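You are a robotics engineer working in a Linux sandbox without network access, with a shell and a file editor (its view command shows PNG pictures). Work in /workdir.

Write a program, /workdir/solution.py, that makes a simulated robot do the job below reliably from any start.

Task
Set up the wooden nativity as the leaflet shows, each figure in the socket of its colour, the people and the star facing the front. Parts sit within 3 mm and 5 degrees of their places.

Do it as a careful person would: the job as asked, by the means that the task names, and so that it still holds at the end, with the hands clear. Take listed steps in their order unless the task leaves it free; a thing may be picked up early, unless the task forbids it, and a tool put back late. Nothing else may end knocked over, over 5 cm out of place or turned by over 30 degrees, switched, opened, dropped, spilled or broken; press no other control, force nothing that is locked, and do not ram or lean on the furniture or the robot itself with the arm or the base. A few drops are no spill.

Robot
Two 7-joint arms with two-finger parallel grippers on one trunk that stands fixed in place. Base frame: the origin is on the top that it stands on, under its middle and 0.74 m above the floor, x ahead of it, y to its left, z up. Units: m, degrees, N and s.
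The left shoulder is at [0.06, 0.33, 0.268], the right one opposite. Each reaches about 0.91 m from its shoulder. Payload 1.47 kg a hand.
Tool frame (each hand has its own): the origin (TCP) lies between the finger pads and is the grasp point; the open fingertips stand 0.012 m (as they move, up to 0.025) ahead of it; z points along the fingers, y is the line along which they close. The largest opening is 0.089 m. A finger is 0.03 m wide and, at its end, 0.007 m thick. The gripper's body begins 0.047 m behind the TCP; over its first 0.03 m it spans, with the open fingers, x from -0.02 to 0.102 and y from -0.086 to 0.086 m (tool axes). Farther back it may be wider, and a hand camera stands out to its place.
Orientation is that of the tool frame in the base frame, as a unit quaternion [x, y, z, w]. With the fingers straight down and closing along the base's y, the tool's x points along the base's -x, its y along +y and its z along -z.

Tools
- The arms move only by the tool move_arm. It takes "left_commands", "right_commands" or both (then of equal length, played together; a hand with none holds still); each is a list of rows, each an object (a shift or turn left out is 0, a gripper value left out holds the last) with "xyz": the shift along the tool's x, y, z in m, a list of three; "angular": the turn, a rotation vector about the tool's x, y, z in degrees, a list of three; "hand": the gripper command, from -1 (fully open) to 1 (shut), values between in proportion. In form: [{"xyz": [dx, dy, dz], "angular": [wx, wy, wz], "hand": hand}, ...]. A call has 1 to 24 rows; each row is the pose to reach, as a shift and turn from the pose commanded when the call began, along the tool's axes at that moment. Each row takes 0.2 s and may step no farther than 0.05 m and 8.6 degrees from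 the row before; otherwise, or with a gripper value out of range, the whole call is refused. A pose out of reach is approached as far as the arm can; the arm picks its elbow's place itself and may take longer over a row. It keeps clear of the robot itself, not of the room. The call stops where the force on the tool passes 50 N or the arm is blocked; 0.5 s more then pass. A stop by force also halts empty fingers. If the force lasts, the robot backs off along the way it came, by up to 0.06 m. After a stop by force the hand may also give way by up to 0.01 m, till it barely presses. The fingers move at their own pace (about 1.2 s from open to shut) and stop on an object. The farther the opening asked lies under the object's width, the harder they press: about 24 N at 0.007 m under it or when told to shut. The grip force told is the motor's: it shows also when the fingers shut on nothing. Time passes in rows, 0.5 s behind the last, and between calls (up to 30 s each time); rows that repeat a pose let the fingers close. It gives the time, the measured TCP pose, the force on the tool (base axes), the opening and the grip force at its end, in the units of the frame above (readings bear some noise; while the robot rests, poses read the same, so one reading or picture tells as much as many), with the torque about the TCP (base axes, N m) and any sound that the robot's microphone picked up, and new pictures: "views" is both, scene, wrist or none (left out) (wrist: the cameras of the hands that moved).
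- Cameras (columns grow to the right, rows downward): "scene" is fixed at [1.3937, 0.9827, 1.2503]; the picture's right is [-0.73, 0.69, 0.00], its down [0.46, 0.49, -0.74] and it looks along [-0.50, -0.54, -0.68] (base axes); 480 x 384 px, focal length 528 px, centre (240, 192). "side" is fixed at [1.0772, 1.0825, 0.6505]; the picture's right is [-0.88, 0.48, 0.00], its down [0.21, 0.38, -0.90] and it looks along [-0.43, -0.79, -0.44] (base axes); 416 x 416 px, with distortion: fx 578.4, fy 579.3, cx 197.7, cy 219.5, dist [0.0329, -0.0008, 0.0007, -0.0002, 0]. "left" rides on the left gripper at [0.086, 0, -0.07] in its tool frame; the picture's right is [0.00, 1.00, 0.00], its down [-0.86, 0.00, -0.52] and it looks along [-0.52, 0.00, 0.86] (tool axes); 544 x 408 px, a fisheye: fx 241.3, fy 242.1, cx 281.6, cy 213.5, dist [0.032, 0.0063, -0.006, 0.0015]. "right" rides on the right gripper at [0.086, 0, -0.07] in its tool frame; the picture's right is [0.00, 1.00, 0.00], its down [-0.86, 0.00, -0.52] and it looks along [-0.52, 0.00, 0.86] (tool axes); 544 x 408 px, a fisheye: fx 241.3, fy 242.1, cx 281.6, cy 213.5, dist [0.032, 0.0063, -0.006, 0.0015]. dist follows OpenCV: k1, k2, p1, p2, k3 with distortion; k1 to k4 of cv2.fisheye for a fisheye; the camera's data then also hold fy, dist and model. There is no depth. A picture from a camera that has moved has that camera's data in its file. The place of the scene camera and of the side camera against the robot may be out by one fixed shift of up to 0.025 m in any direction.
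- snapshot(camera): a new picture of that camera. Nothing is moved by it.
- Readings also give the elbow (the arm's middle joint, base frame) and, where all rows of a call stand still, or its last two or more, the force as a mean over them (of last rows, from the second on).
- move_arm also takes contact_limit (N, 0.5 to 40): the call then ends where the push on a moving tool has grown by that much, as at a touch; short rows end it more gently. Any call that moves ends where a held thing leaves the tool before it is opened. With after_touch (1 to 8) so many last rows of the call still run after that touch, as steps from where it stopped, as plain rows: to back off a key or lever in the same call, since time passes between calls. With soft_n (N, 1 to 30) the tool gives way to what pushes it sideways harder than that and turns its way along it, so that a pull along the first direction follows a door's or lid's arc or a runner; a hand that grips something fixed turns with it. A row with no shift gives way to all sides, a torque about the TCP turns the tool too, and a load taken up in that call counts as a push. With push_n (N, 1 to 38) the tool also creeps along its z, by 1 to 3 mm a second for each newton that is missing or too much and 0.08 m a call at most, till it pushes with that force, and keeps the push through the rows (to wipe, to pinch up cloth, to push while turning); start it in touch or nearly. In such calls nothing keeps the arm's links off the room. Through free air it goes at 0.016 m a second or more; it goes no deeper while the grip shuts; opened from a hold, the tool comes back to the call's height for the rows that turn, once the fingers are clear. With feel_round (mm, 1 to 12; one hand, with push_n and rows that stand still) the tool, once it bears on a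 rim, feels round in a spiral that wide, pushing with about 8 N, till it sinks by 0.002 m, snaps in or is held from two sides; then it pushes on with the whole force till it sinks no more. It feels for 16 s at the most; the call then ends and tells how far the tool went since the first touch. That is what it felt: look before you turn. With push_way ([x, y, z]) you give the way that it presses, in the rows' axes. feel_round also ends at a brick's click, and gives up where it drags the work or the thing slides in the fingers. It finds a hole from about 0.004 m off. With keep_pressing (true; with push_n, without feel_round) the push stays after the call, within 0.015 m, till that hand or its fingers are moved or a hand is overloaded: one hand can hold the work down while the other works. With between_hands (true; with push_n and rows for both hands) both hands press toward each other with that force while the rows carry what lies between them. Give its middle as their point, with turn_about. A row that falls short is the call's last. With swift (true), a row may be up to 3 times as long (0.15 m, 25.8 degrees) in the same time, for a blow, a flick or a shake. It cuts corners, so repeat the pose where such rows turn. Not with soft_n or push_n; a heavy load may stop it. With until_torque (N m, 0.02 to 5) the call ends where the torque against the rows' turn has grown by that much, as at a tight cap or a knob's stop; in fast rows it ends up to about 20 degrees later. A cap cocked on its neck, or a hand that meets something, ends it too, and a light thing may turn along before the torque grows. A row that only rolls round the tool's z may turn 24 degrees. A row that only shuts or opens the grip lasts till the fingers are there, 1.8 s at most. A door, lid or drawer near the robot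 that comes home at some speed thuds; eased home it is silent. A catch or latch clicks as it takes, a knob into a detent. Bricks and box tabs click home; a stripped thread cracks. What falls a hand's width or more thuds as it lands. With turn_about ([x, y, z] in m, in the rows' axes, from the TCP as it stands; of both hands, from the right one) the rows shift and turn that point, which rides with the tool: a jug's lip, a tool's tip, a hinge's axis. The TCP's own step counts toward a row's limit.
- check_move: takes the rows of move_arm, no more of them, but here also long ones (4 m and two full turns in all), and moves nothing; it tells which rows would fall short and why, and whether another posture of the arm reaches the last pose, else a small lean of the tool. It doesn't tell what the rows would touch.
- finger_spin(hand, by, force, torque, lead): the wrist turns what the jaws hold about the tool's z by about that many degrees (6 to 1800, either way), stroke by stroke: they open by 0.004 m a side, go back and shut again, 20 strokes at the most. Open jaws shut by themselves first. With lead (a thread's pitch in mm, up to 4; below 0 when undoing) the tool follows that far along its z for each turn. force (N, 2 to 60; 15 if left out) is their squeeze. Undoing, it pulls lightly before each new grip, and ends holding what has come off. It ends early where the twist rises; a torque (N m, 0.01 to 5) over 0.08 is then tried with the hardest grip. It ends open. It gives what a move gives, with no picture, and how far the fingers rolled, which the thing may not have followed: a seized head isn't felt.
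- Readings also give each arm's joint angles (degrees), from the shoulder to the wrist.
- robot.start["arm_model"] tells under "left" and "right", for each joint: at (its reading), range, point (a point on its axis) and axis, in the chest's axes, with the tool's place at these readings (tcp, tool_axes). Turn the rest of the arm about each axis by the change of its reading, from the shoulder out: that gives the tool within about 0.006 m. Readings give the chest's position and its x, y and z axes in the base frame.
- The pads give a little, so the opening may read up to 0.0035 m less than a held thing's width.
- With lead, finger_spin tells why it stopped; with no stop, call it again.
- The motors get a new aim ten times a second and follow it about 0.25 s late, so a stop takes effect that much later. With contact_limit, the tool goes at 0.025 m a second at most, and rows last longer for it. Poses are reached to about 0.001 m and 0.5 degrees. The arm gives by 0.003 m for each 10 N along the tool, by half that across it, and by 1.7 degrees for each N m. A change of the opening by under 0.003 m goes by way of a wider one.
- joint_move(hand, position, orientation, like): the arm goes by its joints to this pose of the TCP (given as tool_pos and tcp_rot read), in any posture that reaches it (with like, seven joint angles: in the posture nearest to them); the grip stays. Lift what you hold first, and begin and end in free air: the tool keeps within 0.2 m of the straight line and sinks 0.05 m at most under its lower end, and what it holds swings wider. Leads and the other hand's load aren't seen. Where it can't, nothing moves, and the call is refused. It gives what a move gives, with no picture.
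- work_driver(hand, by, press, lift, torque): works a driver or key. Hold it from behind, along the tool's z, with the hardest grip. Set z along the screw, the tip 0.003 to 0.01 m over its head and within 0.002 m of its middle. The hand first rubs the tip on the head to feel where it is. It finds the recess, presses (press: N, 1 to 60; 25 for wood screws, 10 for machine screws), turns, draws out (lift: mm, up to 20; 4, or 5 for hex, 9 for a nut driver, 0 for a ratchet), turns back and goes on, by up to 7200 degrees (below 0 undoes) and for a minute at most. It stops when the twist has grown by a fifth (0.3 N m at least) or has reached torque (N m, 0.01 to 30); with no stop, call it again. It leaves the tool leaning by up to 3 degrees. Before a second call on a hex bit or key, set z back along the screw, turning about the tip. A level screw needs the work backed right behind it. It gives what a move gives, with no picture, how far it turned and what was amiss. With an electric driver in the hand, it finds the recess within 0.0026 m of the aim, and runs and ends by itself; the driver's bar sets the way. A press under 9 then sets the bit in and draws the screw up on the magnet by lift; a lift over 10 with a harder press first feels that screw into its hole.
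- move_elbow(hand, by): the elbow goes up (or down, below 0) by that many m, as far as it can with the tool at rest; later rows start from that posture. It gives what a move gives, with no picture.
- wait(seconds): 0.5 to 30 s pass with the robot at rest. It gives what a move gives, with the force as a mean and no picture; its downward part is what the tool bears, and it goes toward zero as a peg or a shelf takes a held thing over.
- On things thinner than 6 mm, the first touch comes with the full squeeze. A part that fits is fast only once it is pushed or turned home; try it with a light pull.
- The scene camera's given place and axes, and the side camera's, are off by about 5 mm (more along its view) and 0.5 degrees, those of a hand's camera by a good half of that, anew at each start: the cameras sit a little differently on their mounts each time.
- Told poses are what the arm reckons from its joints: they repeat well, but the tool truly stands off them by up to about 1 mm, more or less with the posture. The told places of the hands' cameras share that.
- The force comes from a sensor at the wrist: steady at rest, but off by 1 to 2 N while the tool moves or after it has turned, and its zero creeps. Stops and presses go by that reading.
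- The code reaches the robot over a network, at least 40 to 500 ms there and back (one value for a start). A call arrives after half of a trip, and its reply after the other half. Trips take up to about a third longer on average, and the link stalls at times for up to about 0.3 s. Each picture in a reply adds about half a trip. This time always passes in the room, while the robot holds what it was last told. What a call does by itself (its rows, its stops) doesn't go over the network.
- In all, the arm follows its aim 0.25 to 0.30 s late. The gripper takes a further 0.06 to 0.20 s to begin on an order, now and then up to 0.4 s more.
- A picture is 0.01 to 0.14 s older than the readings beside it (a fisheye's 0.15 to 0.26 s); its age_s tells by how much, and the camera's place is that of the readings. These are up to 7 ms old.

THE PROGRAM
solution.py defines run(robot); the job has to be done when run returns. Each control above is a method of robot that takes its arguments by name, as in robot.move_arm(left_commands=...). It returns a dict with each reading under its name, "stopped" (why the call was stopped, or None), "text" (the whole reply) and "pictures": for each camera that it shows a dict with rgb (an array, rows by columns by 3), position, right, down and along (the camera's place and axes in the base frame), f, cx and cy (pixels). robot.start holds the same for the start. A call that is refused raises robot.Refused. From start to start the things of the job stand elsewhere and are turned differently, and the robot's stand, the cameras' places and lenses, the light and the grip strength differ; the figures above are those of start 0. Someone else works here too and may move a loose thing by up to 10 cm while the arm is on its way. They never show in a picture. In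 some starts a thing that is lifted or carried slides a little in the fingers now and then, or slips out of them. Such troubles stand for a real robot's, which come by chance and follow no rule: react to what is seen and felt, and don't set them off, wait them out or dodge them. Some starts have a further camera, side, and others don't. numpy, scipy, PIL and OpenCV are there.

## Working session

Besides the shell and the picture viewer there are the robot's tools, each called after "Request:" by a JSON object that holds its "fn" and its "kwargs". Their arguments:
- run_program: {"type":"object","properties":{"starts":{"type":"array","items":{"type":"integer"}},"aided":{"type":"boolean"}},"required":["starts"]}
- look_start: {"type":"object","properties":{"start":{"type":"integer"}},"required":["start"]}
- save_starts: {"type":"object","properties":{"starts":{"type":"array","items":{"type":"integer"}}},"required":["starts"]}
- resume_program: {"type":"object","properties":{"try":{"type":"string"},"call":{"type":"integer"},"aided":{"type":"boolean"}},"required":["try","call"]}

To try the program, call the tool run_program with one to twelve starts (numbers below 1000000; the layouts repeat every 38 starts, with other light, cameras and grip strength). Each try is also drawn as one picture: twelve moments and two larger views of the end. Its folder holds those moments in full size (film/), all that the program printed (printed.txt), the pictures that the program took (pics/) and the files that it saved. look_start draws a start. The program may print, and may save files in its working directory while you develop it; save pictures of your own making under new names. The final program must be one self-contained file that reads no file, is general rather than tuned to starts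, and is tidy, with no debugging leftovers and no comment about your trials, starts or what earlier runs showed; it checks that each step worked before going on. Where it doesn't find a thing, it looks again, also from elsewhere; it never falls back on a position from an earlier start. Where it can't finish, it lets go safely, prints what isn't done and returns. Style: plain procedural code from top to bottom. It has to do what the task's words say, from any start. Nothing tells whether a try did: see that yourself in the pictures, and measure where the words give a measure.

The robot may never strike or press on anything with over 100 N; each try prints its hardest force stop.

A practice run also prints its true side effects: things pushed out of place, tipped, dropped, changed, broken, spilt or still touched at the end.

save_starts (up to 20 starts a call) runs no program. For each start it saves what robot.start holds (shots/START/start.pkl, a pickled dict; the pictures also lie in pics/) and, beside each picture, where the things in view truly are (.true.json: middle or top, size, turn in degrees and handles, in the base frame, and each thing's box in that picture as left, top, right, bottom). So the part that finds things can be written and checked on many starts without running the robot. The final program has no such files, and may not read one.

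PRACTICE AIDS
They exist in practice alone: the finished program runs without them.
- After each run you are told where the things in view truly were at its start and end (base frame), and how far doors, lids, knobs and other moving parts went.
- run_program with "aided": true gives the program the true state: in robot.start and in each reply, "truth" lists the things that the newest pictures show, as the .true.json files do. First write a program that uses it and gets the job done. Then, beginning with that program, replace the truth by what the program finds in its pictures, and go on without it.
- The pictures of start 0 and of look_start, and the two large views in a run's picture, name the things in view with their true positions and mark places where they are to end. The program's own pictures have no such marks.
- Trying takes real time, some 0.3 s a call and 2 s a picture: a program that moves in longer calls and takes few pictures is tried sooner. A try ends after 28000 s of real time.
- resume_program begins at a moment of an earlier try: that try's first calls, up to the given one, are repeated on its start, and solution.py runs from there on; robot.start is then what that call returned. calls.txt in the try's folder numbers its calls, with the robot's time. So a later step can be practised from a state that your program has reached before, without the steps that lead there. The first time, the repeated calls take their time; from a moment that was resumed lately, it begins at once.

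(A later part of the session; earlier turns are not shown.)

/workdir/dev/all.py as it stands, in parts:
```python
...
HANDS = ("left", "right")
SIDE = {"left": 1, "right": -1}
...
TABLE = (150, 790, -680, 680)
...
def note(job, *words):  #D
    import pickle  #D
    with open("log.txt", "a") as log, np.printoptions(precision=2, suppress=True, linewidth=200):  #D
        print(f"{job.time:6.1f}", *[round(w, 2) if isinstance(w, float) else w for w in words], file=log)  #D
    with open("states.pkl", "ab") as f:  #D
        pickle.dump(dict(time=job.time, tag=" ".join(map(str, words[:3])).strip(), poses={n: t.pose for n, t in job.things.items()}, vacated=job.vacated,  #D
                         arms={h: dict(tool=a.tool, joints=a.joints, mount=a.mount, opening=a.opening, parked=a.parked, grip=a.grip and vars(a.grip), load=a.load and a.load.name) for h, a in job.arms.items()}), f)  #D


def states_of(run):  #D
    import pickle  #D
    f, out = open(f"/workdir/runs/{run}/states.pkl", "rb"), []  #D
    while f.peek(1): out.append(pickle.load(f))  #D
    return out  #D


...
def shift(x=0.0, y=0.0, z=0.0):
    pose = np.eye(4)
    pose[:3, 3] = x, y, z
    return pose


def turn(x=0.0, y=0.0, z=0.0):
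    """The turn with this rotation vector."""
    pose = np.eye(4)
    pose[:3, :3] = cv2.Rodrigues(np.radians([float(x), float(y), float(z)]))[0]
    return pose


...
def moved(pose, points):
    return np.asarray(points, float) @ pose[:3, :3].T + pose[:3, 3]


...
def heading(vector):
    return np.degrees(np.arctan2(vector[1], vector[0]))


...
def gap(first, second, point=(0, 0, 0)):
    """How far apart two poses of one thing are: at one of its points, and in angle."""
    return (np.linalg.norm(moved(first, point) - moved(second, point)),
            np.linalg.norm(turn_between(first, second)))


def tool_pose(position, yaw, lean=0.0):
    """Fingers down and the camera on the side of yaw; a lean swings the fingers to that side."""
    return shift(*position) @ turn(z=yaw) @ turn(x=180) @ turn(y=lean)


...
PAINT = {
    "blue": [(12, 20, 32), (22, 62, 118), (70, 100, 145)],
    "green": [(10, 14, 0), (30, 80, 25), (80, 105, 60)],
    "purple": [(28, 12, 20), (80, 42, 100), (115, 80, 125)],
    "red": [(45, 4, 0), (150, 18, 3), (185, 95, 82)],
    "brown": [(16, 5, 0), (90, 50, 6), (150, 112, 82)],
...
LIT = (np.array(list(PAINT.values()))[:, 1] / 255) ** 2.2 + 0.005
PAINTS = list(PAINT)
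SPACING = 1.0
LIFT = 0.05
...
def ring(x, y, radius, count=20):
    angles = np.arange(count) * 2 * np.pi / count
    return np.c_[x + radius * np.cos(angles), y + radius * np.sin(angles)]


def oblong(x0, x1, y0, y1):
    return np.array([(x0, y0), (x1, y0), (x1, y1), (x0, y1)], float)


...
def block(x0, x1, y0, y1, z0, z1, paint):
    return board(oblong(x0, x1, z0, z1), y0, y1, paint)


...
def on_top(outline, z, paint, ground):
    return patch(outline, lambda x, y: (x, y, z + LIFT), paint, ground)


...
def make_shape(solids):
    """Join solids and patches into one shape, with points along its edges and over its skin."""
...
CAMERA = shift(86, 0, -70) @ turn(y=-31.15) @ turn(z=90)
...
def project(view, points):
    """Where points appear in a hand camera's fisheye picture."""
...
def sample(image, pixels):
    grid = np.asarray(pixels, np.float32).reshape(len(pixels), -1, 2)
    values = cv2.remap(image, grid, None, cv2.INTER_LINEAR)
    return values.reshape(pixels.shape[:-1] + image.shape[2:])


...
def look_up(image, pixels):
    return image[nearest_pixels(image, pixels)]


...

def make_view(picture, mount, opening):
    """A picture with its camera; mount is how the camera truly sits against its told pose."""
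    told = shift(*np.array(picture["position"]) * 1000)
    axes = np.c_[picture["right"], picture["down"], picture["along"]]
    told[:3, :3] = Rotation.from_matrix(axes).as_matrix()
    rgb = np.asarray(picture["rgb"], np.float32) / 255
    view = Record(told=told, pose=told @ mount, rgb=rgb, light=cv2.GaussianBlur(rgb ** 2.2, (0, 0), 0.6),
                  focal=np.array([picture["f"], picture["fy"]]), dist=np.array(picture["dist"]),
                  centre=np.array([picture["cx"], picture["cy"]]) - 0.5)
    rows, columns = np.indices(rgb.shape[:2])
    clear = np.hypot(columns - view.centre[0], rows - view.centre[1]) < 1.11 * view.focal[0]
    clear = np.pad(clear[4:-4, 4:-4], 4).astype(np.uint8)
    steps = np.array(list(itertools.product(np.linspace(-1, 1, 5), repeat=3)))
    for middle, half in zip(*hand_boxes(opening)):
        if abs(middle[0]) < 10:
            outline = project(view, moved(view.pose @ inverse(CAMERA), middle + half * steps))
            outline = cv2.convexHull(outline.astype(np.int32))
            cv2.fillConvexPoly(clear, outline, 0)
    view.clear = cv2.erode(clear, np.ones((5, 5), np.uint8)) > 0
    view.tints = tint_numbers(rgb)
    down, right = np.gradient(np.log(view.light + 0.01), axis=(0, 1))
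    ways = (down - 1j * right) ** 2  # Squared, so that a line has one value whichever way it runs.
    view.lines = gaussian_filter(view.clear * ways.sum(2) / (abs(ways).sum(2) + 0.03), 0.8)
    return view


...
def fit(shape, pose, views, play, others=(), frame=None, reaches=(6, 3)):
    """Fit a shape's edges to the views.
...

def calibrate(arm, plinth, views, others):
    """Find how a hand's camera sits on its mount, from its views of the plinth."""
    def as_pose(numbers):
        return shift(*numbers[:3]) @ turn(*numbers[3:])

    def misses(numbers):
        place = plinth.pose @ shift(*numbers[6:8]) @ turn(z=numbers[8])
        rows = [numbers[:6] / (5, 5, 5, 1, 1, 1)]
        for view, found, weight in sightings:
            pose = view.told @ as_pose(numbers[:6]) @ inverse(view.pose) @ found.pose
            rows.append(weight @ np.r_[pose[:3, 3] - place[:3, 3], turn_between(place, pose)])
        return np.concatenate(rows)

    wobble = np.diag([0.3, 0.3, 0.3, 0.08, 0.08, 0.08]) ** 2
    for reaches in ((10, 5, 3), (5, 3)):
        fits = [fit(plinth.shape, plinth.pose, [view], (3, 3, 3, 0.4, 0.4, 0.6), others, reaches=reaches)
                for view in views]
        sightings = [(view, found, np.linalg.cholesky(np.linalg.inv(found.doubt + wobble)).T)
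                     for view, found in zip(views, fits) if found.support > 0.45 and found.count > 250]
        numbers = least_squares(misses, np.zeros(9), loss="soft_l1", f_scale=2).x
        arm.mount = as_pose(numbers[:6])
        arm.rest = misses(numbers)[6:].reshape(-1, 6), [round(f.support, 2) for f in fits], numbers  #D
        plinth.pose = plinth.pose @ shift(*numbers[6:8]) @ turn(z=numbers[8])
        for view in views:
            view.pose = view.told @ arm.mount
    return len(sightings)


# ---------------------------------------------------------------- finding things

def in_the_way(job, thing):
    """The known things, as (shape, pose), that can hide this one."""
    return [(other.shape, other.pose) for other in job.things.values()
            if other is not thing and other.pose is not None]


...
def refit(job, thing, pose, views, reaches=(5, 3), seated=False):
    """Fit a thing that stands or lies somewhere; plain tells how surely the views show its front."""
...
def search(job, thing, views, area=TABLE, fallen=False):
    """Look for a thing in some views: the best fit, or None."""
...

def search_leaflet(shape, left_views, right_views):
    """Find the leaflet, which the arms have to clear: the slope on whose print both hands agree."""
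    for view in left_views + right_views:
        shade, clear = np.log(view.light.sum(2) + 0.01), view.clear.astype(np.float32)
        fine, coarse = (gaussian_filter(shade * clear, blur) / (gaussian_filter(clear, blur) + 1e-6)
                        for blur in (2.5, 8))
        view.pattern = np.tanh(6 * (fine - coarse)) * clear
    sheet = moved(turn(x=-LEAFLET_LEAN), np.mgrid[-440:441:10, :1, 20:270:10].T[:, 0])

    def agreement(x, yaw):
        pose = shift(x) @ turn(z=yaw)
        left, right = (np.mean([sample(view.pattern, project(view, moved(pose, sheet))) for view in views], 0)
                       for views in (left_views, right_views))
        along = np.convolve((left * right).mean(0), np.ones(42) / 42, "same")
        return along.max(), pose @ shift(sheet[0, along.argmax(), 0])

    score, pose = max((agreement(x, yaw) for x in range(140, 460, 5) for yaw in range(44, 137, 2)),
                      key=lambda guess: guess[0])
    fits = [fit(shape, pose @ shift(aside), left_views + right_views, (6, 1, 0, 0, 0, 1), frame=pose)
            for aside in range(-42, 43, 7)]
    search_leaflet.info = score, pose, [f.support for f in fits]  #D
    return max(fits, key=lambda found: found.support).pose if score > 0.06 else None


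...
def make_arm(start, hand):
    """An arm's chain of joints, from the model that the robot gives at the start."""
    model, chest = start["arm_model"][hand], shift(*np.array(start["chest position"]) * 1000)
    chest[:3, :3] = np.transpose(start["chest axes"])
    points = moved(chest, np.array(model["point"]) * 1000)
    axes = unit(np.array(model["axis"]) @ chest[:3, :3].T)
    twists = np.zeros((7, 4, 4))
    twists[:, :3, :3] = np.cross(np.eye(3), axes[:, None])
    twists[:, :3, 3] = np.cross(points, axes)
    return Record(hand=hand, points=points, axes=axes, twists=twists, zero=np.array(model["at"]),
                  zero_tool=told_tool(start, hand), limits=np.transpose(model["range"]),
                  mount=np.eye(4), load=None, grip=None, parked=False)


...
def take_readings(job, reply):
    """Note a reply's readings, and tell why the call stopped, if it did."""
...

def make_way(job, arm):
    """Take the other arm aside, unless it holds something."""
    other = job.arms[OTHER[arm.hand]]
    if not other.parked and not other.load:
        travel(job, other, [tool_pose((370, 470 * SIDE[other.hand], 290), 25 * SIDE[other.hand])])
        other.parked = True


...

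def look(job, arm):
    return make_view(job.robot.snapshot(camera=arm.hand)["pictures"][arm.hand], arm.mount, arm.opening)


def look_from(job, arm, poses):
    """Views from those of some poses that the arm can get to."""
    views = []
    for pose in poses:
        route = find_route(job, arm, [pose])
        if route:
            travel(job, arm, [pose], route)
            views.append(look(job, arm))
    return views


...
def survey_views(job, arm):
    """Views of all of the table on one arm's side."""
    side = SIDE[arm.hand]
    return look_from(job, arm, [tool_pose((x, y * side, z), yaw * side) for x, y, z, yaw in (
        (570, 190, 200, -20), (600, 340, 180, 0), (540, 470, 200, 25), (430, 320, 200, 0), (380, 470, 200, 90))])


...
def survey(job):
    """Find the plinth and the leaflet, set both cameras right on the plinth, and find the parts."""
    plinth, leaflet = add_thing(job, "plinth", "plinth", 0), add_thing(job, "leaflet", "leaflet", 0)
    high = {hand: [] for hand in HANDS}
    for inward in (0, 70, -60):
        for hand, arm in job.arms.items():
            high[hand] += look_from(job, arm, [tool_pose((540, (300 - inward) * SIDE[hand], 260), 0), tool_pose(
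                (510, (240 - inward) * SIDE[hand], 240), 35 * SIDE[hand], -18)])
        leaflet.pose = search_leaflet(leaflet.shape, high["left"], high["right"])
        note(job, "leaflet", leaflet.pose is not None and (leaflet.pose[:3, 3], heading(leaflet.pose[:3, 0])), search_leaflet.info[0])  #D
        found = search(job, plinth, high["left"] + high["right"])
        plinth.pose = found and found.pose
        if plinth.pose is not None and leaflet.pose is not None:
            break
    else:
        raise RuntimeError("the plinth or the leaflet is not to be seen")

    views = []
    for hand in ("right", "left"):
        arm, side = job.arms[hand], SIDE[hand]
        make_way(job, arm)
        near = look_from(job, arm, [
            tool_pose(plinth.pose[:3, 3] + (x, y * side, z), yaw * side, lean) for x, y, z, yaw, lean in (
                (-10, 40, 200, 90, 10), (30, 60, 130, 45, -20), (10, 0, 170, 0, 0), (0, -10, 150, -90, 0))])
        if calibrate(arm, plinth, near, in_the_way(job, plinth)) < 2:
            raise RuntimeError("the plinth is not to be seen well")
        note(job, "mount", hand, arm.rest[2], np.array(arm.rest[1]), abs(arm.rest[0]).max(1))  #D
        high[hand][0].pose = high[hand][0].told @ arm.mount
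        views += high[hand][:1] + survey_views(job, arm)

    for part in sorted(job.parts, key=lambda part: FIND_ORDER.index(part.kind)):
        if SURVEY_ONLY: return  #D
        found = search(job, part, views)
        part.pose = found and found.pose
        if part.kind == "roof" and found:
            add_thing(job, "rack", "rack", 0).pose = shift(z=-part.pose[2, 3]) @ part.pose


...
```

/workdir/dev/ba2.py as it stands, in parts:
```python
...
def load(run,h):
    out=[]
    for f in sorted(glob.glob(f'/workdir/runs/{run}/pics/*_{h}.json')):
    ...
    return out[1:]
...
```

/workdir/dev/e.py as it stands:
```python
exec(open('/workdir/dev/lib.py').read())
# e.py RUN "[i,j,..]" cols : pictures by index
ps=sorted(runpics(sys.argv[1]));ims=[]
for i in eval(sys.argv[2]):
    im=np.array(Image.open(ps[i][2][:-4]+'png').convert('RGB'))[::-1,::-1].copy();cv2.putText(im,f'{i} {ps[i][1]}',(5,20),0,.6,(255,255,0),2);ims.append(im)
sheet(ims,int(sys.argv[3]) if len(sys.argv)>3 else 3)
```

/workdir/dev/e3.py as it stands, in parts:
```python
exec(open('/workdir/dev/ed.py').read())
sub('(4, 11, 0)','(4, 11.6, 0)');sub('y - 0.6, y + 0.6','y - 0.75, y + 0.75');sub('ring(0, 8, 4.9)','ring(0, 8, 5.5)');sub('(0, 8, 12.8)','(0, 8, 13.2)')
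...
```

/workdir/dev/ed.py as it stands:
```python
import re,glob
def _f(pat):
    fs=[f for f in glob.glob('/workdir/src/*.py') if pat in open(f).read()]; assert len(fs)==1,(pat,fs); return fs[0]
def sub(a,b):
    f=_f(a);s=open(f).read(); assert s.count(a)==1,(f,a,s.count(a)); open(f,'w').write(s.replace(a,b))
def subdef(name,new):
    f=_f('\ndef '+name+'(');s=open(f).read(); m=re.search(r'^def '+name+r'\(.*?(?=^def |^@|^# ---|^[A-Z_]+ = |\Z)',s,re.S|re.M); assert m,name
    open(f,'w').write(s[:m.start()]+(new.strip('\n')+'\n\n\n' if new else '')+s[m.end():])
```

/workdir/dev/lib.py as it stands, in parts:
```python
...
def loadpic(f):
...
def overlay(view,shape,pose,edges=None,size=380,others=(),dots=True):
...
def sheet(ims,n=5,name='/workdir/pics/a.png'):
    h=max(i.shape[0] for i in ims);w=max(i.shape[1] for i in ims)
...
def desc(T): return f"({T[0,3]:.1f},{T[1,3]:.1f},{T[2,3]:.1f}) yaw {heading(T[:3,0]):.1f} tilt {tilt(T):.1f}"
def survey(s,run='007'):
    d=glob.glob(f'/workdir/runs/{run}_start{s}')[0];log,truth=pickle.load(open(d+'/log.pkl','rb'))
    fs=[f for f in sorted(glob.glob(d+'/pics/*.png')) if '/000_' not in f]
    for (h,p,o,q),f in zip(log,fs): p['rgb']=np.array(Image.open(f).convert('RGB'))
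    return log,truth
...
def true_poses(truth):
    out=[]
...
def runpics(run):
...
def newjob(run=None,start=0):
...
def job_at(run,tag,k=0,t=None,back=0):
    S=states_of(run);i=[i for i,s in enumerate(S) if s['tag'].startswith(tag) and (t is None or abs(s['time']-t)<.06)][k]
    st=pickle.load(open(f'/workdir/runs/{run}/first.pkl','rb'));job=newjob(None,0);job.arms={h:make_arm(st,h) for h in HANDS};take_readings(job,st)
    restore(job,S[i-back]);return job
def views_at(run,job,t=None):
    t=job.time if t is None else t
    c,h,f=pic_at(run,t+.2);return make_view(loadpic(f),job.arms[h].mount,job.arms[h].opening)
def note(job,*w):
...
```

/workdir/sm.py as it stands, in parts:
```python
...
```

View /workdir/pics/a.png

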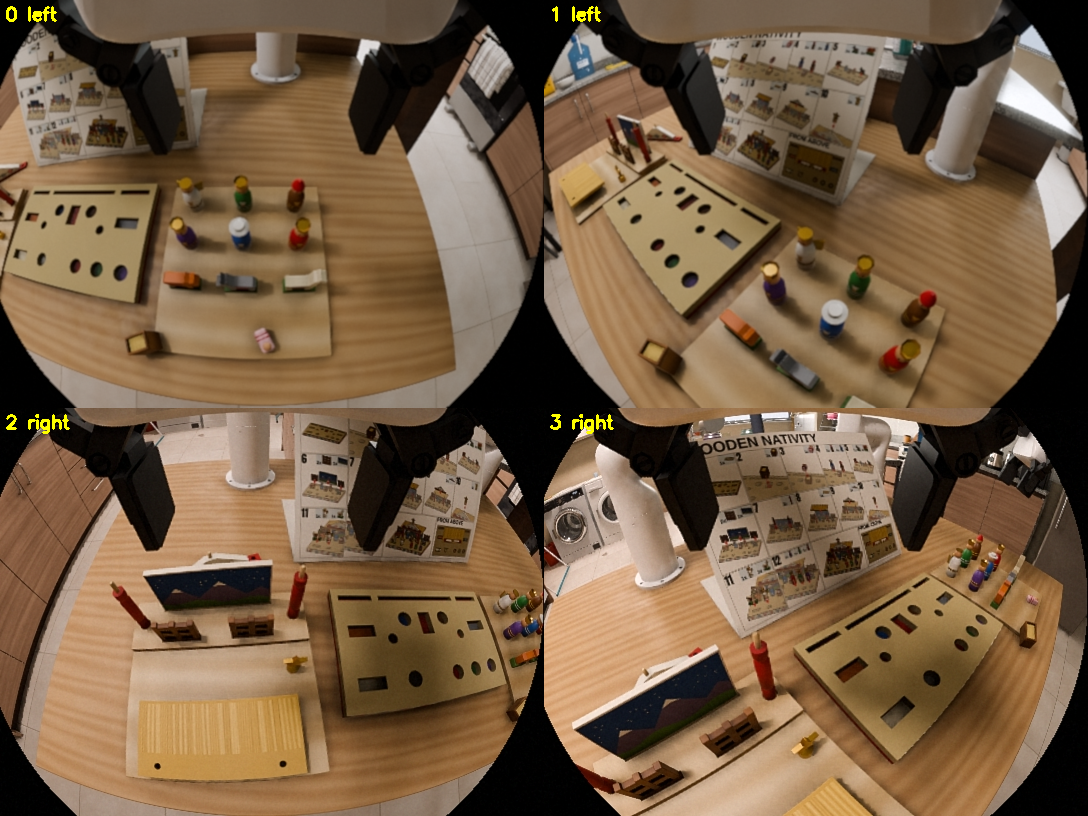

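```bash
cd /workdir && python3 - <<'E'
exec(open('dev/ed.py').read())
sub('''def make_view(picture, mount, opening):
    """A picture with its camera; mount is how the camera truly sits against its told pose."""
''','''def make_view(picture, mount, opening, gains=(1, 1, 1)):
    """A picture with its camera, which truly sits at mount from its told pose; gains undo its colour cast."""
''')
sub('''    rgb = np.asarray(picture["rgb"], np.float32) / 255
    view = Record(told=told,''','''    rgb = np.asarray(picture["rgb"], np.float32) * np.float32(gains) / 255
    view = Record(picture=picture, told=told,''')
sub('''def calibrate(arm, plinth, views, others):
    """Find how a hand's camera sits on its mount, from its views of the plinth."""
''','''def calibrate(arm, plinth, views, others):
    """Find how a hand's camera sits on its mount, and its colour cast, from its views of the plinth."""
''')
sub('''            view.pose = view.told @ arm.mount
    return len(sightings)
''','''            view.pose = view.told @ arm.mount
    top = moved(plinth.pose, plinth.shape.skin.points[plinth.shape.skin.normals[:, 2] > 0.5] * (0.9, 0.9, 1))
    colours = np.concatenate([look_up(view.rgb, project(view, top))[look_up(view.clear, project(view, top))]
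                              for view in views])
    lit = np.array_split(colours[np.argsort(colours[:, 1])], 20)[17:19]
    arm.gains = LIT_PLINTH / np.concatenate(lit).mean(0)
    return len(sightings)
''')
sub('''PAINTS = list(PAINT)
''','''LIT_PLINTH = np.array([186, 168, 131]) / 255
PAINTS = list(PAINT)
''')
sub("mount=np.eye(4), load=None","mount=np.eye(4), gains=np.ones(3), load=None")
subdef('look','''
def look(job, arm):
    picture = job.robot.snapshot(camera=arm.hand)["pictures"][arm.hand]
    return make_view(picture, arm.mount, arm.opening, arm.gains)
''')
sub('''def search_leaflet(shape, left_views, right_views):
    """Find the leaflet, which the arms have to clear: the slope on whose print both hands agree."""
    for view in left_views + right_views:
        shade, clear = np.log(view.light.sum(2) + 0.01), view.clear.astype(np.float32)
        fine, coarse = (gaussian_filter(shade * clear, blur) / (gaussian_filter(clear, blur) + 1e-6)
                        for blur in (2.5, 8))
        view.pattern = np.tanh(6 * (fine - coarse)) * clear
''','''def pattern(light, clear, blurs):
    """How much lighter or darker than its surroundings each pixel is, between -1 and 1."""
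    shade, clear = np.log(light.sum(2) + 0.01), clear.astype(np.float32)
    fine, coarse = (gaussian_filter(shade * clear, blur) / (gaussian_filter(clear, blur) + 1e-6) for blur in blurs)
    return np.tanh(6 * (fine - coarse)) * clear


def search_plinth(views):
    """Find the plinth, roughly: where its sockets match the dark spots in a plan of the table; or None."""
    step, (x0, x1, y0, y1) = 3, TABLE
    spots = np.moveaxis(np.mgrid[x0:x1:step, y0:y1:step, 20:21], 0, -1)[:, :, 0]
    plans = [(sample(view.light, project(view, spots)), look_up(view.clear, project(view, spots))) for view in views]
    plan = sum(pattern(*plan, (0.7, 4)) for plan in plans) / (sum(clear for _, clear in plans) + 0.5)

    def match(yaw):
        sockets = np.zeros((129, 129))
        for outline in sockets_of_plinth():
            corners = (outline @ turn(z=yaw)[:2, :2].T)[:, ::-1] / step + 64
            cv2.fillConvexPoly(sockets, corners.round().astype(np.int32), 1)
        sockets = gaussian_filter(sockets, 3) - sockets
        scores = cv2.filter2D(plan, -1, sockets / abs(sockets).sum(), borderType=cv2.BORDER_CONSTANT)
        return scores.max(), shift(*spots.reshape(-1, 3)[scores.argmax(), :2]) @ turn(z=yaw)

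    guesses = list(map(match, np.arange(0, 360, 1.5)))  #D
    score, pose = max(map(match, np.arange(0, 360, 1.5)), key=lambda guess: guess[0])
    search_plinth.info = score, max(s for s, p in guesses if gap(p, pose)[1] > 15)  #D
    return pose if score > 0.25 else None


def search_leaflet(shape, left_views, right_views):
    """Find the leaflet, which the arms have to clear: the slope on whose print both hands agree."""
    for view in left_views + right_views:
        view.pattern = pattern(view.light, view.clear, (2.5, 8))
''')
subdef('plinth','''
def sockets_of_plinth():
    slots = [(0, 78, 80.5, 4.5), (-121, 78, 28.5, 4.5), (121, 78, 28.5, 4.5), (0, 32, 12.5, 19.5),
             (-121, 22, 21.5, 9.5), (121, 22, 21.5, 9.5), (-118, -56, 21.5, 9.5)]
    return ([oblong(x - a, x + a, y - b, y + b) for x, y, a, b in slots]
            + [ring(x, 40, 12.55, 28) for x in (-41, 41)] + [ring(x, 8, 8.5) for x in (-72, 72)]
            + [ring(x, -56, 12.55, 28) for x in (-48, 40, 85, 130)])


def plinth():
    shape = make_shape([block(-160, 160, -95, 95, 0, 20, "sand")]
                       + [on_top(hole, 20, "hole", "sand") for hole in sockets_of_plinth()])
    shape.edges.lengths *= shape.edges.flat  # The outer edges are rounded: only the sockets are fitted.
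    return shape
''')
sub('''        found = search(job, plinth, high["left"] + high["right"])
        plinth.pose = found and found.pose
''','''        plinth.pose = search_plinth(high["left"] + high["right"])
        note(job, "search plinth", plinth.pose is not None and (plinth.pose[:3, 3], heading(plinth.pose[:3, 0])), search_plinth.info)  #D
''')
sub('''        if calibrate(arm, plinth, near, in_the_way(job, plinth)) < 2:
''','''        if calibrate(arm, plinth, high[hand][:2] + near, in_the_way(job, plinth)) < 2:
''')
sub('''        high[hand][0].pose = high[hand][0].told @ arm.mount
        views += high[hand][:1] + survey_views(job, arm)
''','''        views += [make_view(high[hand][0].picture, arm.mount, arm.opening, arm.gains)] + survey_views(job, arm)
''')
sub("mount=a.mount, opening","mount=a.mount, gains=a.gains, opening")
E
cat > dev/g.py <<'E'
exec(open('/workdir/dev/lib.py').read())
for d in sorted(glob.glob('/workdir/runs/01[356]_*')):
    run=os.path.basename(d);s=int(run.split('start')[1])%38
    vs=[make_view(loadpic(f),np.eye(4),88.8) for c,h,f in sorted(runpics(run))[:4]]
    t=time.time();T=search_plinth(vs);print(run,desc(T),np.round(search_plinth.info,2),np.round(gap(T,truth_of(s)['plinth'][0]),1),round(time.time()-t,1))
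E
cat >> dev/lib.py <<'E'
def truth_of(s):
    tr=[]
    for f in glob.glob(f'/workdir/shots/{s%38}/pics/*.true.json'):
        d=json.load(open(f));tr+=d if isinstance(d,list) else d['things']
    out={}
    for k,T in true_poses([t for t in tr if 'centre' in t and 'foot_top_z' in t]): out.setdefault(k,[]).append(T)
    return out
E
sed -i 's/job.arms\[h\].mount,job.arms\[h\].opening)/job.arms[h].mount,job.arms[h].opening,job.arms[h].gains)/' dev/lib.py
timeout 500 python3 dev/g.py
```

```text
013_start0 (516.0,67.0,0.0) yaw 90.0 tilt 0.0 [0.52 0.21] [3.6 0. ] 2.1
013_start1 (537.0,40.0,0.0) yaw -178.5 tilt 0.0 [0.58 0.21] [2.2 0.5] 2.1
013_start2 (462.0,13.0,0.0) yaw 90.0 tilt 0.0 [0.48 0.22] [2.2 0. ] 2.1
013_start20 (543.0,19.0,0.0) yaw -6.0 tilt 0.0 [0.5  0.18] [3.2 0. ] 2.1
013_start3 (516.0,13.0,0.0) yaw 90.0 tilt 0.0 [0.45 0.2 ] [3.6 0. ] 2.1
013_start4 (510.0,-35.0,0.0) yaw 90.0 tilt 0.0 [0.43 0.21] [3. 0.] 2.1
015_start39 (537.0,40.0,0.0) yaw -178.5 tilt 0.0 [0.54 0.22] [2.2 0.5] 2.1
015_start43 (510.0,-35.0,0.0) yaw 90.0 tilt 0.0 [0.48 0.21] [3. 0.] 2.2
015_start44 (510.0,-35.0,0.0) yaw 90.0 tilt 0.0 [0.53 0.22] [3. 0.] 2.1
015_start46 (543.0,-80.0,0.0) yaw -168.0 tilt 0.0 [0.52 0.17] [5.8 0. ] 2.1
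015_start47 (513.0,-35.0,0.0) yaw 90.0 tilt 0.0 [0.55 0.21] [0. 0.] 2.1
015_start48 (573.0,-17.0,0.0) yaw 180.0 tilt 0.0 [0.54 0.18] [1.4 0. ] 2.1
015_start49 (516.0,-35.0,0.0) yaw 90.0 tilt 0.0 [0.48 0.22] [3. 0.] 2.1
015_start50 (501.0,4.0,0.0) yaw 93.0 tilt 0.0 [0.55 0.24] [5.8 1. ] 2.2
015_start51 (513.0,64.0,0.0) yaw 90.0 tilt 0.0 [0.51 0.21] [1. 0.] 2.1
015_start52 (510.0,13.0,0.0) yaw 90.0 tilt 0.0 [0.53 0.21] [3.6 0. ] 2.1
015_start53 (537.0,-53.0,0.0) yaw -175.5 tilt 0.0 [0.27 0.16] [3.2 0.5] 2.1
015_start54 (480.0,-119.0,0.0) yaw 6.0 tilt 0.0 [0.52 0.18] [1. 0.] 2.1
016_start114 (513.0,64.0,0.0) yaw 90.0 tilt 0.0 [0.53 0.21] [1. 0.] 2.1
016_start115 (537.0,43.0,0.0) yaw -178.5 tilt 0.0 [0.57 0.23] [1.4 0.5] 2.1
016_start116 (468.0,19.0,0.0) yaw 90.0 tilt 0.0 [0.55 0.23] [6.4 0. ] 2.1
016_start117 (516.0,16.0,0.0) yaw 90.0 tilt 0.0 [0.57 0.22] [3.2 0. ] 2.1
016_start118 (513.0,-38.0,0.0) yaw 90.0 tilt 0.0 [0.42 0.19] [3. 0.] 2.1
016_start119 (516.0,-38.0,0.0) yaw 90.0 tilt 0.0 [0.42 0.21] [4.2 0. ] 2.1
016_start120 (513.0,-32.0,0.0) yaw 90.0 tilt 0.0 [0.56 0.22] [3. 0.] 2.1
016_start121 (513.0,-32.0,0.0) yaw 90.0 tilt 0.0 [0.38 0.18] [3. 0.] 2.1
016_start122 (543.0,-77.0,0.0) yaw -168.0 tilt 0.0 [0.3  0.15] [3.6 0. ] 2.1
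016_start123 (513.0,-35.0,0.0) yaw 90.0 tilt 0.0 [0.44 0.19] [0. 0.] 2.1
```

```bash
cd /workdir && cat > dev/g.py <<'E'
exec(open('/workdir/dev/lib.py').read())
for d in sorted(glob.glob('/workdir/runs/01[356]_*')):
    run=os.path.basename(d);s=int(run.split('start')[1])%38
    vs=[make_view(loadpic(f),np.eye(4),88.8) for c,h,f in sorted(runpics(run))[:4]];o=[]
    for v in vs[:2],vs[2:]:
        T=search_plinth(v);o+=[np.round(search_plinth.info,2),np.round(gap(T,truth_of(s)['plinth'][0]),1)]
    print(run,*o)
E
timeout 500 python3 dev/g.py
```

```text
013_start0 [0.51 0.2 ] [1. 0.] [0.5  0.19] [6.3 0. ]
013_start1 [0.57 0.24] [2.2 0.5] [0.55 0.19] [1.4 0.5]
013_start2 [0.5  0.23] [1.4 0. ] [0.49 0.23] [5.4 1.5]
013_start20 [0.51 0.18] [6.1 0. ] [0.52 0.19] [1. 0.]
013_start3 [0.46 0.19] [6.3 0. ] [0.54 0.21] [2. 0.]
013_start4 [0.51 0.21] [4.2 0. ] [0.41 0.22] [6. 0.]
015_start39 [0.54 0.24] [4.5 0.5] [0.53 0.19] [2.2 1. ]
015_start43 [0.52 0.21] [6. 0.] [0.57 0.22] [0. 0.]
015_start44 [0.53 0.2 ] [0. 0.] [0.49 0.22] [4.2 0. ]
015_start46 [0.47 0.18] [8.5 0. ] [0.54 0.2 ] [7.8 0. ]
015_start47 [0.52 0.2 ] [3. 0.] [0.54 0.21] [3. 0.]
015_start48 [0.49 0.21] [4.1 0. ] [0.51 0.2 ] [1.4 0. ]
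015_start49 [0.49 0.19] [6.7 0. ] [0.55 0.23] [0. 0.]
015_start50 [0.52 0.22] [8.5 0.5] [0.57 0.22] [3.6 1. ]
015_start51 [0.46 0.23] [7.6 0. ] [0.52 0.2 ] [1. 0.]
015_start52 [0.5  0.22] [3.6 0. ] [0.48 0.2 ] [3.2 0. ]
015_start53 [0.45 0.2 ] [15.5  0.5] [0.56 0.21] [3.2 0.5]
015_start54 [0.5  0.17] [5. 0.] [0.51 0.2 ] [1. 0.]
016_start114 [0.54 0.21] [3.2 0. ] [0.52 0.19] [3.6 0. ]
016_start115 [0.55 0.24] [1.4 0.5] [0.54 0.19] [2.2 0.5]
016_start116 [0.49 0.23] [2.2 0. ] [0.53 0.23] [6.4 0. ]
016_start117 [0.5 0.2] [3.2 1.5] [0.52 0.2 ] [3.2 0. ]
016_start118 [0.47 0.2 ] [6.  1.5] [0.51 0.22] [6. 0.]
016_start119 [0.48 0.2 ] [8.5 0. ] [0.53 0.21] [0. 0.]
016_start120 [0.49 0.2 ] [6. 0.] [0.55 0.22] [4.2 0. ]
016_start121 [0.5 0.2] [6.7 0. ] [0.51 0.2 ] [6.7 0. ]
016_start122 [0.52 0.2 ] [7. 0.] [0.56 0.21] [5.8 0. ]
016_start123 [0.46 0.2 ] [4.2 0. ] [0.52 0.22] [3. 0.]
```

```bash
cd /workdir && python3 - <<'E'
exec(open('dev/ed.py').read())
sub("def search_plinth(views):","def search_plinth(views, yaws=np.arange(0, 360, 1.5)):")
sub('''    guesses = list(map(match, np.arange(0, 360, 1.5)))  #D
    score, pose = max(map(match, np.arange(0, 360, 1.5)), key=lambda guess: guess[0])
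    search_plinth.info = score, max(s for s, p in guesses if gap(p, pose)[1] > 15)  #D
    return pose if score > 0.25 else None
''','''    score, pose = max(map(match, yaws), key=lambda guess: guess[0])
    search_plinth.info = score  #D
    return pose if score > 0.3 else None
''')
sub('''    for reaches in ((10, 5, 3), (5, 3)):
        fits = [fit(plinth.shape, plinth.pose, [view], (3, 3, 3, 0.4, 0.4, 0.6), others, reaches=reaches)
                for view in views]
''','''    starts = [search_plinth([view], heading(plinth.pose[:3, 0]) + np.arange(-3, 4)) for view in views]
    for reaches in ((10, 5, 3), (5, 3)):
        fits = [fit(plinth.shape, plinth.pose if start is None else start, [view], (3, 3, 3, 0.4, 0.4, 0.6),
                    others, reaches=reaches) for view, start in zip(views, starts)]
''')
sub('''            view.pose = view.told @ arm.mount
    top =''','''            view.pose = view.told @ arm.mount
        starts = [plinth.pose] * len(views)
    top =''')
sub('''        plinth.pose = search_plinth(high["left"] + high["right"])
''','')
sub('''35 * SIDE[hand], -18)])
''','''35 * SIDE[hand], -18)])
            if plinth.pose is None and high[hand]:
                plinth.pose = search_plinth(high[hand][-2:])
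''')
E
cat > dev/sv.py <<'E'
exec(open('/workdir/dev/lib.py').read())
# sv.py RUN... : replay the survey from recorded pictures
def replay(run):
    s=int(run.split('start')[1]);st=pickle.load(open(f'/workdir/runs/{run}/first.pkl','rb'))
    job=newjob(None,0);job.arms={h:make_arm(st,h) for h in HANDS};take_readings(job,st)
    pics={h:[loadpic(f) for c,hh,f in sorted(runpics(run))[:26] if hh==h] for h in HANDS}
    def look_from(job,arm,poses):
        out=[]
        for T in poses:
            C=T@CAMERA;p=min(pics[arm.hand],key=lambda p:np.linalg.norm(np.array(p['position'])*1000-C[:3,3])+100*np.linalg.norm(p['along']-C[:3,2]))
            out.append(make_view(p,arm.mount,88.8,arm.gains))
        return out
    G=globals();G['look_from']=look_from;G['make_way']=lambda *a:None
    res={}
    def spy(job,thing,views,*a,**k):
        f=search0(job,thing,views,*a,**k);res[thing.name]=(f,job.last);job.views=views;return f
    G['search']=spy;t=time.time();survey0(job);tr=truth_of(s);line=f"{run} {time.time()-t:.0f}s pl {gap(job.things['plinth'].pose,tr['plinth'][0])[0]:.1f}"
    for p in job.parts:
        f,l=res[p.name];d=min([gap(l.pose,T)[0] for T in tr.get(p.kind,[])] or [0])
        if not f or d>3.5 or l.support<.48: line+=f" | {p.name}{'' if f else ' NONE'} d{d:.0f} s{l.support:.2f} c{l.colour:.1f}"
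    print(line,flush=True)
    pickle.dump(({n:t.pose for n,t in job.things.items()},[(v.picture,v.pose,[a.gains for a in job.arms.values()]) for v in job.views],{n:(l.pose,l.support,l.colour,l.count,l.plain) for n,(f,l) in res.items()}),open(f'/workdir/dev/sv_{run}.pkl','wb'))
search0=search
for r in sys.argv[1:]:
    try: replay(r)
    except RuntimeError as e: print(r,e)
E
sed -i 's/^def survey(s,run=/survey0=survey\ndef survey(s,run=/' dev/lib.py
R=$(cd runs; ls -d 01[356]_* | grep -v 'start47\|start120\|start121'); echo $R | xargs -n 13 -P 2 timeout 570 python3 dev/sv.py
```

```text
015_start51 41s pl 1.2
013_start0 41s pl 1.8
015_start52 38s pl 0.7 | manger d0 s0.43 c1.3
013_start1 38s pl 0.5
015_start53 39s pl 1.1
013_start2 39s pl 1.1
015_start54 41s pl 0.7
013_start20 40s pl 1.4
013_start3 38s pl 1.5
016_start114 40s pl 1.2
013_start4 39s pl 1.4
016_start115 41s pl 0.5
015_start39 39s pl 1.4
016_start116 40s pl 1.0
015_start43 37s pl 1.6
016_start117 38s pl 1.4
015_start44 37s pl 1.3 | manger d0 s0.47 c2.0
016_start118 37s pl 1.2 | gable NONE d623 s0.00 c-0.1 | angel NONE d203 s0.39 c0.9
015_start46 37s pl 0.5
016_start119 38s pl 1.1
015_start48 37s pl 2.3
016_start122 37s pl 0.5
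015_start49 40s pl 1.1
016_start123 40s pl 2.5 | baby d0 s0.48 c1.8
015_start50 37s pl 1.2
```

```bash
cd /workdir && cat >> dev/lib.py <<'E'
def svload(run):
    poses,vs,res=pickle.load(open(f'/workdir/dev/sv_{run}.pkl','rb'));job=newjob(None,0)
    for n,T in poses.items(): job.things[n].pose=T
    views=[]
    for i,(p,T,g) in enumerate(vs):
        v=make_view(p,np.eye(4),88.8,g[i<6]);v.pose=T;views.append(v)
    return job,views,res
E
cat > dev/h.py <<'E'
exec(open('/workdir/dev/lib.py').read())
for r in '015_start48','015_start43','013_start0':
  try: print(desc(states_of(r)[4]['poses']['plinth']),desc(svload(r)[0].things['plinth'].pose),desc(truth_of(int(r[9:]))['plinth'][0]))
  except Exception as e: print(e)
ims=[]
for r,n in(('015_start52','manger'),('016_start118','gable'),('016_start118','angel')):
    job,views,res=svload(r);T=res[n][0] if n=='manger' else truth_of(118)[n][0]
    for v in sorted(views,key=lambda v:gap(v.pose,T)[0])[:4]: ims.append(overlay(v,job.things[n].shape,T,size=300))
    f=refit(job,job.things[n],T,views);print(n,desc(T),f.support,f.count)
sheet(ims,4)
E
timeout 200 python3 dev/h.py
```

```text
'NoneType' object is not subscriptable
'NoneType' object is not subscriptable
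'NoneType' object is not subscriptable
manger (695.9,301.0,-0.0) yaw 162.8 tilt 0.0 0.43364185311166853 473.1
gable (465.0,-544.0,0.0) yaw 20.0 tilt 0.0 0.7032707144536418 950.95
angel (452.7,195.0,8.0) yaw 90.0 tilt 0.0 0.6827920240229092 530.05
```

View /workdir/pics/a.png

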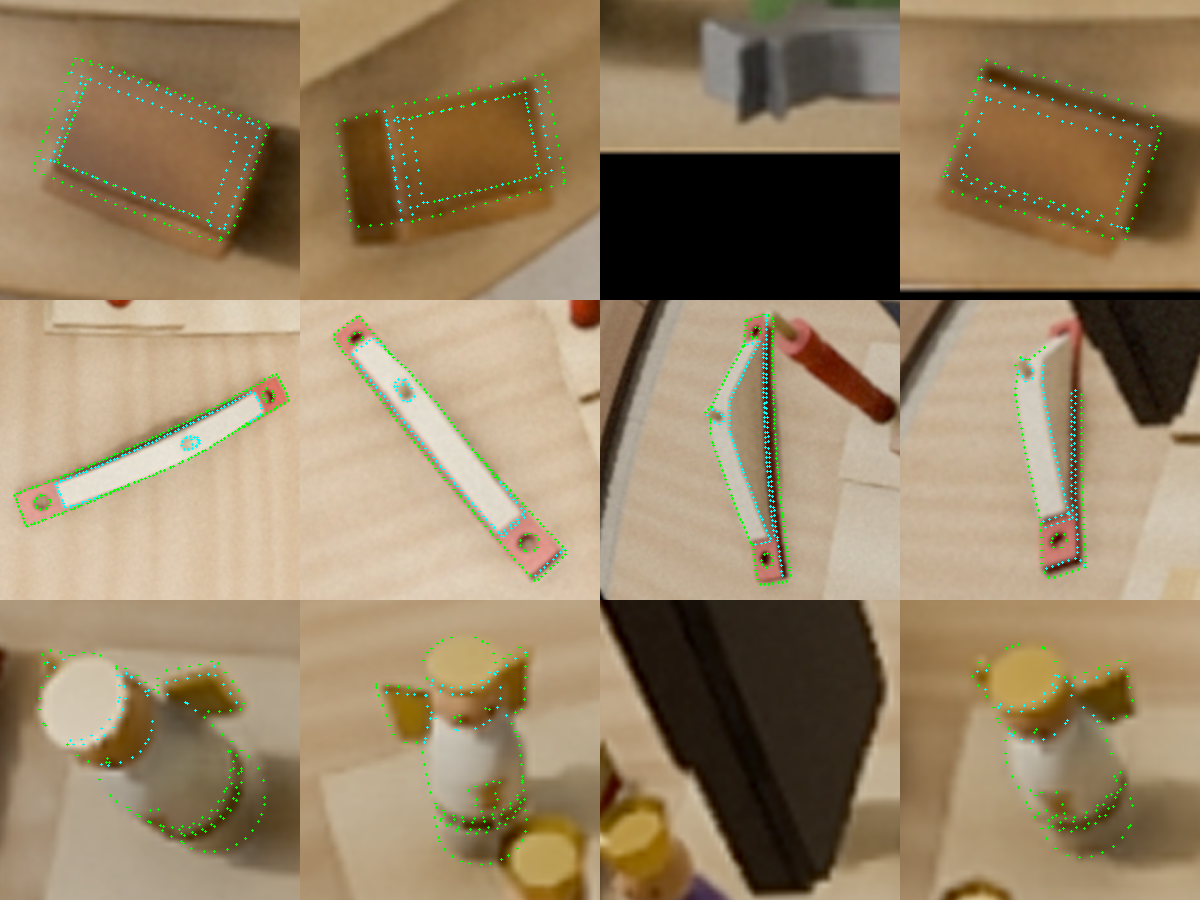

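```bash
cd /workdir && ./sm.py 015 | grep start46 | cut -c1-900; grep -n "left post 0" runs/015_start46/log.txt | head -1; awk '/left post 0/{f=1} f' runs/015_start46/log.txt | cut -c1-150 | head -70; timeout 60 python3 dev/e.py 015_start46 "[-16,-15,-14,-13,-12,-11]" 3
```

```text
015_start46 759.8 | manger: i1/(1.2,0.7) | baby: i1/(1.6,0.7) | mother: i0/(1.3,0.4) | father: i1/(0.9,0.9) | ox: H2 i12 p12 w12 p12 H2 i0/(1.2,1.2) | donkey: i0/(1.9,1.5) | wall: H2 H2 i12 p0/(0.5,0.4) | left fence: H2 i12 p11 w11 p10 i7 p2 w2 p2/(0.5,0.9) | right fence: i12 p1/(0.5,1.2) | left post: !!553.4 the arm was stopped: stopped (right hand): the hel!!/S !!591.6 the arm was stopped: stopped (right hand): the hel!!/S S S S !!662.8 it is not to be seen!!/S S S S S S !!759.8 it is not to be seen!!
283: 536.1 ===== left post 0
 536.1 ===== left post 0
 536.1   off left post 431.31 0.0
 536.1   plan right final [ 0.   -0.   86.99] [-0.  0. -1.] [-0.71 -0.71  0.  ] 2 2.11 [0. 0.]
 536.1   travel right [ 438. -176.  210.] [ 18. -10.   4. 131.   1.  59.  99.] 0 2.2 1
 538.3   travel right [ 445. -463.  160.] [-19.  -7.  -0. 136.   0.  50.  19.] 3 2.5 1
 542.0   see left post [-1.74  1.52  0.  ] [-0.    0.   -0.37] sup 0.69 99 plain inf
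 549.1   shut 15.7 -0.03 -0.71 [-0.2  0.1  0.3]
 552.1   lifted 14.9 [ 0.   0.1 -0.1]
 552.1   travel right [ 443. -462.  210.] [-16. -11.  -3. 132.  -0.  59.  19.] 9 1.3 1
 553.4   TROUBLE left post the arm was stopped: stopped (right hand): the held thing left the tool; the commanded pose is now the measured one
 553.4 ===== left post 1
 553.4   travel right [ 444. -462.  350.] [-15. -14.  -3. 112.  -0.  82.  20.] 0 1.8 -1
 555.2   travel right [ 462. -462.  232.] [-18.  -9.   0. 126.   0.  63. -18.] 2 1.7 -1
 556.9   see left post [ 3.86 -0.27 -0.  ] [-0.   -0.   -2.52] sup 0.32 82 plain inf
 556.9   travel right [ 472. -501.  280.] [-23.  -6.  -0. 115.   0.  71.  32.] 1 2.9 4
 559.8   travel right [ 472. -501.  173.] [-23.  -1.  -0. 127.   0.  53.  32.] 1 1.5 4
 561.3   travel right [ 472. -501.  280.] [-21.  -6.  -1. 115.  -0.  71.  33.] 0 1.9 4
 563.2   travel right [ 472. -422.  280.] [-13. -11.   0. 120.   0.  71. -68.] 4 3.1 4
 566.3   travel right [ 472. -422.  173.] [-13.  -5.   0. 132.   0.  53. -68.] 4 1.3 4
 567.6 search left post [ 444.32 -462.5    20.  ] -23.15 0.0 sup 0.6 74.75 col 2.57 plain inf
 567.6   travel right [ 472. -422.  210.] [ -9.  -8.  -4. 129.  -1.  59. -67.] 0 2.1 4
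 569.7   travel right [ 462. -462.  179.] [-18.  -5.   0. 131.   0.  54. -18.] 4 2.0 4
 571.7   see left post [ 2.48  0.43 -0.  ] [-0.   -0.   -2.39] sup 0.74 81 plain inf
 571.7   off left post 429.83 0.0
 571.7   plan right final [ 0.    0.   86.99] [ 0. -0. -1.] [1. 0. 0.] 2 2.12 [0. 0.]
 571.7   travel right [ 462. -462.  210.] [-14.  -8.  -4. 128.  -1.  60. -18.] 0 1.7 4
 573.4   travel right [ 447. -462.  172.] [-19.  -8.  -0. 135.   0.  53.   7.] 3 1.5 4
 576.3   see left post [-0.7 -0.6 -0. ] [-0.    0.    3.84] sup 0.54 118 plain inf
 583.5   shut 15.9 -0.21 0.49 [-0.2 -0.2 -0.1]
 586.7   lifted 15.9 [ 0.   0.1 -0.2]
 586.7   travel right [ 445. -462.  210.] [-15. -11.  -3. 131.  -1.  59.   7.] 0 1.7 2
 588.4   travel right [612. -65. 210.] [26. 29. -0. 81.  0. 70. 43.] 1 2.0 2
 590.4   travel right [613. -65. 160.] [26. 31. -0. 86.  0. 63. 43.] 5 1.2 2
 591.6   TROUBLE left post the arm was stopped: stopped (right hand): the held thing left the tool; the commanded pose is now the measured one
 591.6 ===== left post 2
 591.6   travel right [611. -66. 280.] [25. 29.  1. 69. -1. 82. 43.] 0 1.5 -2
 593.1   travel right [607. -83. 259.] [ 24.  25.  -0.  78.   0.  76. 132.] 1 2.8 -2
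 595.9   plinth [ 2.01 -4.36  0.55  0.07 -0.18 -0.24] 0.67 377
 595.9   see left post [0.54 4.07 0.  ] [-0.    0.    1.92] sup 0.12 73 plain inf
 595.9   travel right [ 642. -111.  280.] [21. 31. -0. 66.  0. 83. 76.] 2 2.8 2
 598.7   travel right [ 642. -111.  173.] [21. 32. -0. 82.  0. 66. 76.] 2 1.4 2
 600.1   travel right [ 641. -110.  280.] [20. 31.  2. 66. -1. 83. 76.] 0 1.9 4
 602.0   travel right [641. -32. 280.] [ 27.  42.   0.  48.   0.  90. -28.] 1 3.1 4
 605.1   travel right [642. -32. 173.] [ 27.  40.   0.  69.   0.  71. -28.] 1 1.5 4
 606.6 search left post [616.35 -67.05  28.58] 120.72 82.64 sup 0.36 211.95 col 1.78 plain inf
 606.6   travel right [641. -32. 280.] [ 27.  42.   2.  48.  -1.  90. -27.] 1 2.4 2
 609.0   travel right [662. -71. 173.] [23. 41. -0. 68.  0. 71. 23.] 0 2.0 2
 611.0   travel right [662. -72. 280.] [23. 43.  0. 46. -0. 91. 23.] 0 2.0 3
 613.0   travel right [582. -34. 280.] [  29.   25.    0.   75.   -0.   80. -100.] 1 3.5 3
 616.5   travel right [583. -34. 173.] [  29.   28.    0.   89.   -0.   64. -100.] 2 1.3 3
 617.8   travel right [582. -36. 280.] [  28.   25.    2.   75.   -1.   80. -100.] 1 2.4 2
 620.2   travel right [ 582. -109.  280.] [ 23.  18.  -0.  85.   0.  77. 153.] 1 5.9 2
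 626.1   travel right [ 583. -109.  173.] [ 23.  21.  -0.  98.   0.  60. 153.] 1 1.3 2
 627.4 search left post [ 658.67 -149.96   28.59] 28.05 91.68 sup 0.28 454.4 col 1.54 plain inf
 627.4   travel right [ 370. -470.  290.] [-24. -27.  -0. 132.   0.  75.   1.] 1 5.3 4
 632.7   travel left [570. 190. 200.] [ 15.  13.   0. 106.  -0.  61.  -5.] 1 1.8 8
 634.5   travel left [600. 340. 180.] [ -1.  16.   0. 105.  -0.  59.  -1.] 0 2.0 8
 636.5   travel left [540. 470. 200.] [-16.   7.  -0. 113.  -0.  60.   9.] 0 2.5 8
 639.0   travel left [430. 320. 200.] [  2. -17.  -0. 139.  -0.  58.   1.] 0 2.7 8
 641.7   travel left [380. 470. 200.] [-24. -22.  -0. 143.  -0.  59.  66.] 0 3.5 8
 645.2 search left post [613.93 -62.23  28.38] 139.0 86.54 sup 0.35 483.25 col 1.66 plain inf
 645.2   travel left [370. 470. 290.] [-24. -27.  -0. 132.  -0.  75.   1.] 0 4.5 8
 649.7   travel right [ 570. -190.  200.] [ 15.  13.   0. 106.   0.  61.  -5.] 0 1.9 8
 651.6   travel right [ 600. -340.  180.] [ -1.  16.   0. 105.   0.  59.  -1.] 0 2.9 8
 654.5   travel right [ 540. -470.  200.] [-16.   7.  -0. 113.   0.  60.   9.] 2 2.8 8
 657.3   travel right [ 430. -320.  200.] [  2. -17.  -0. 139.   0.  58.   2.] 1 2.8 8
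 660.1   travel right [ 380. -470.  200.] [-24. -22.  -0. 143.   0.  58.  66.] 2 2.7 8
 662.8 search left post [606.82 -64.57  29.55] 145.27 91.55 sup 0.32 554.25 col 1.46 plain inf
 662.8   TROUBLE left post it is not to be seen
 662.8 ===== left post 3
```

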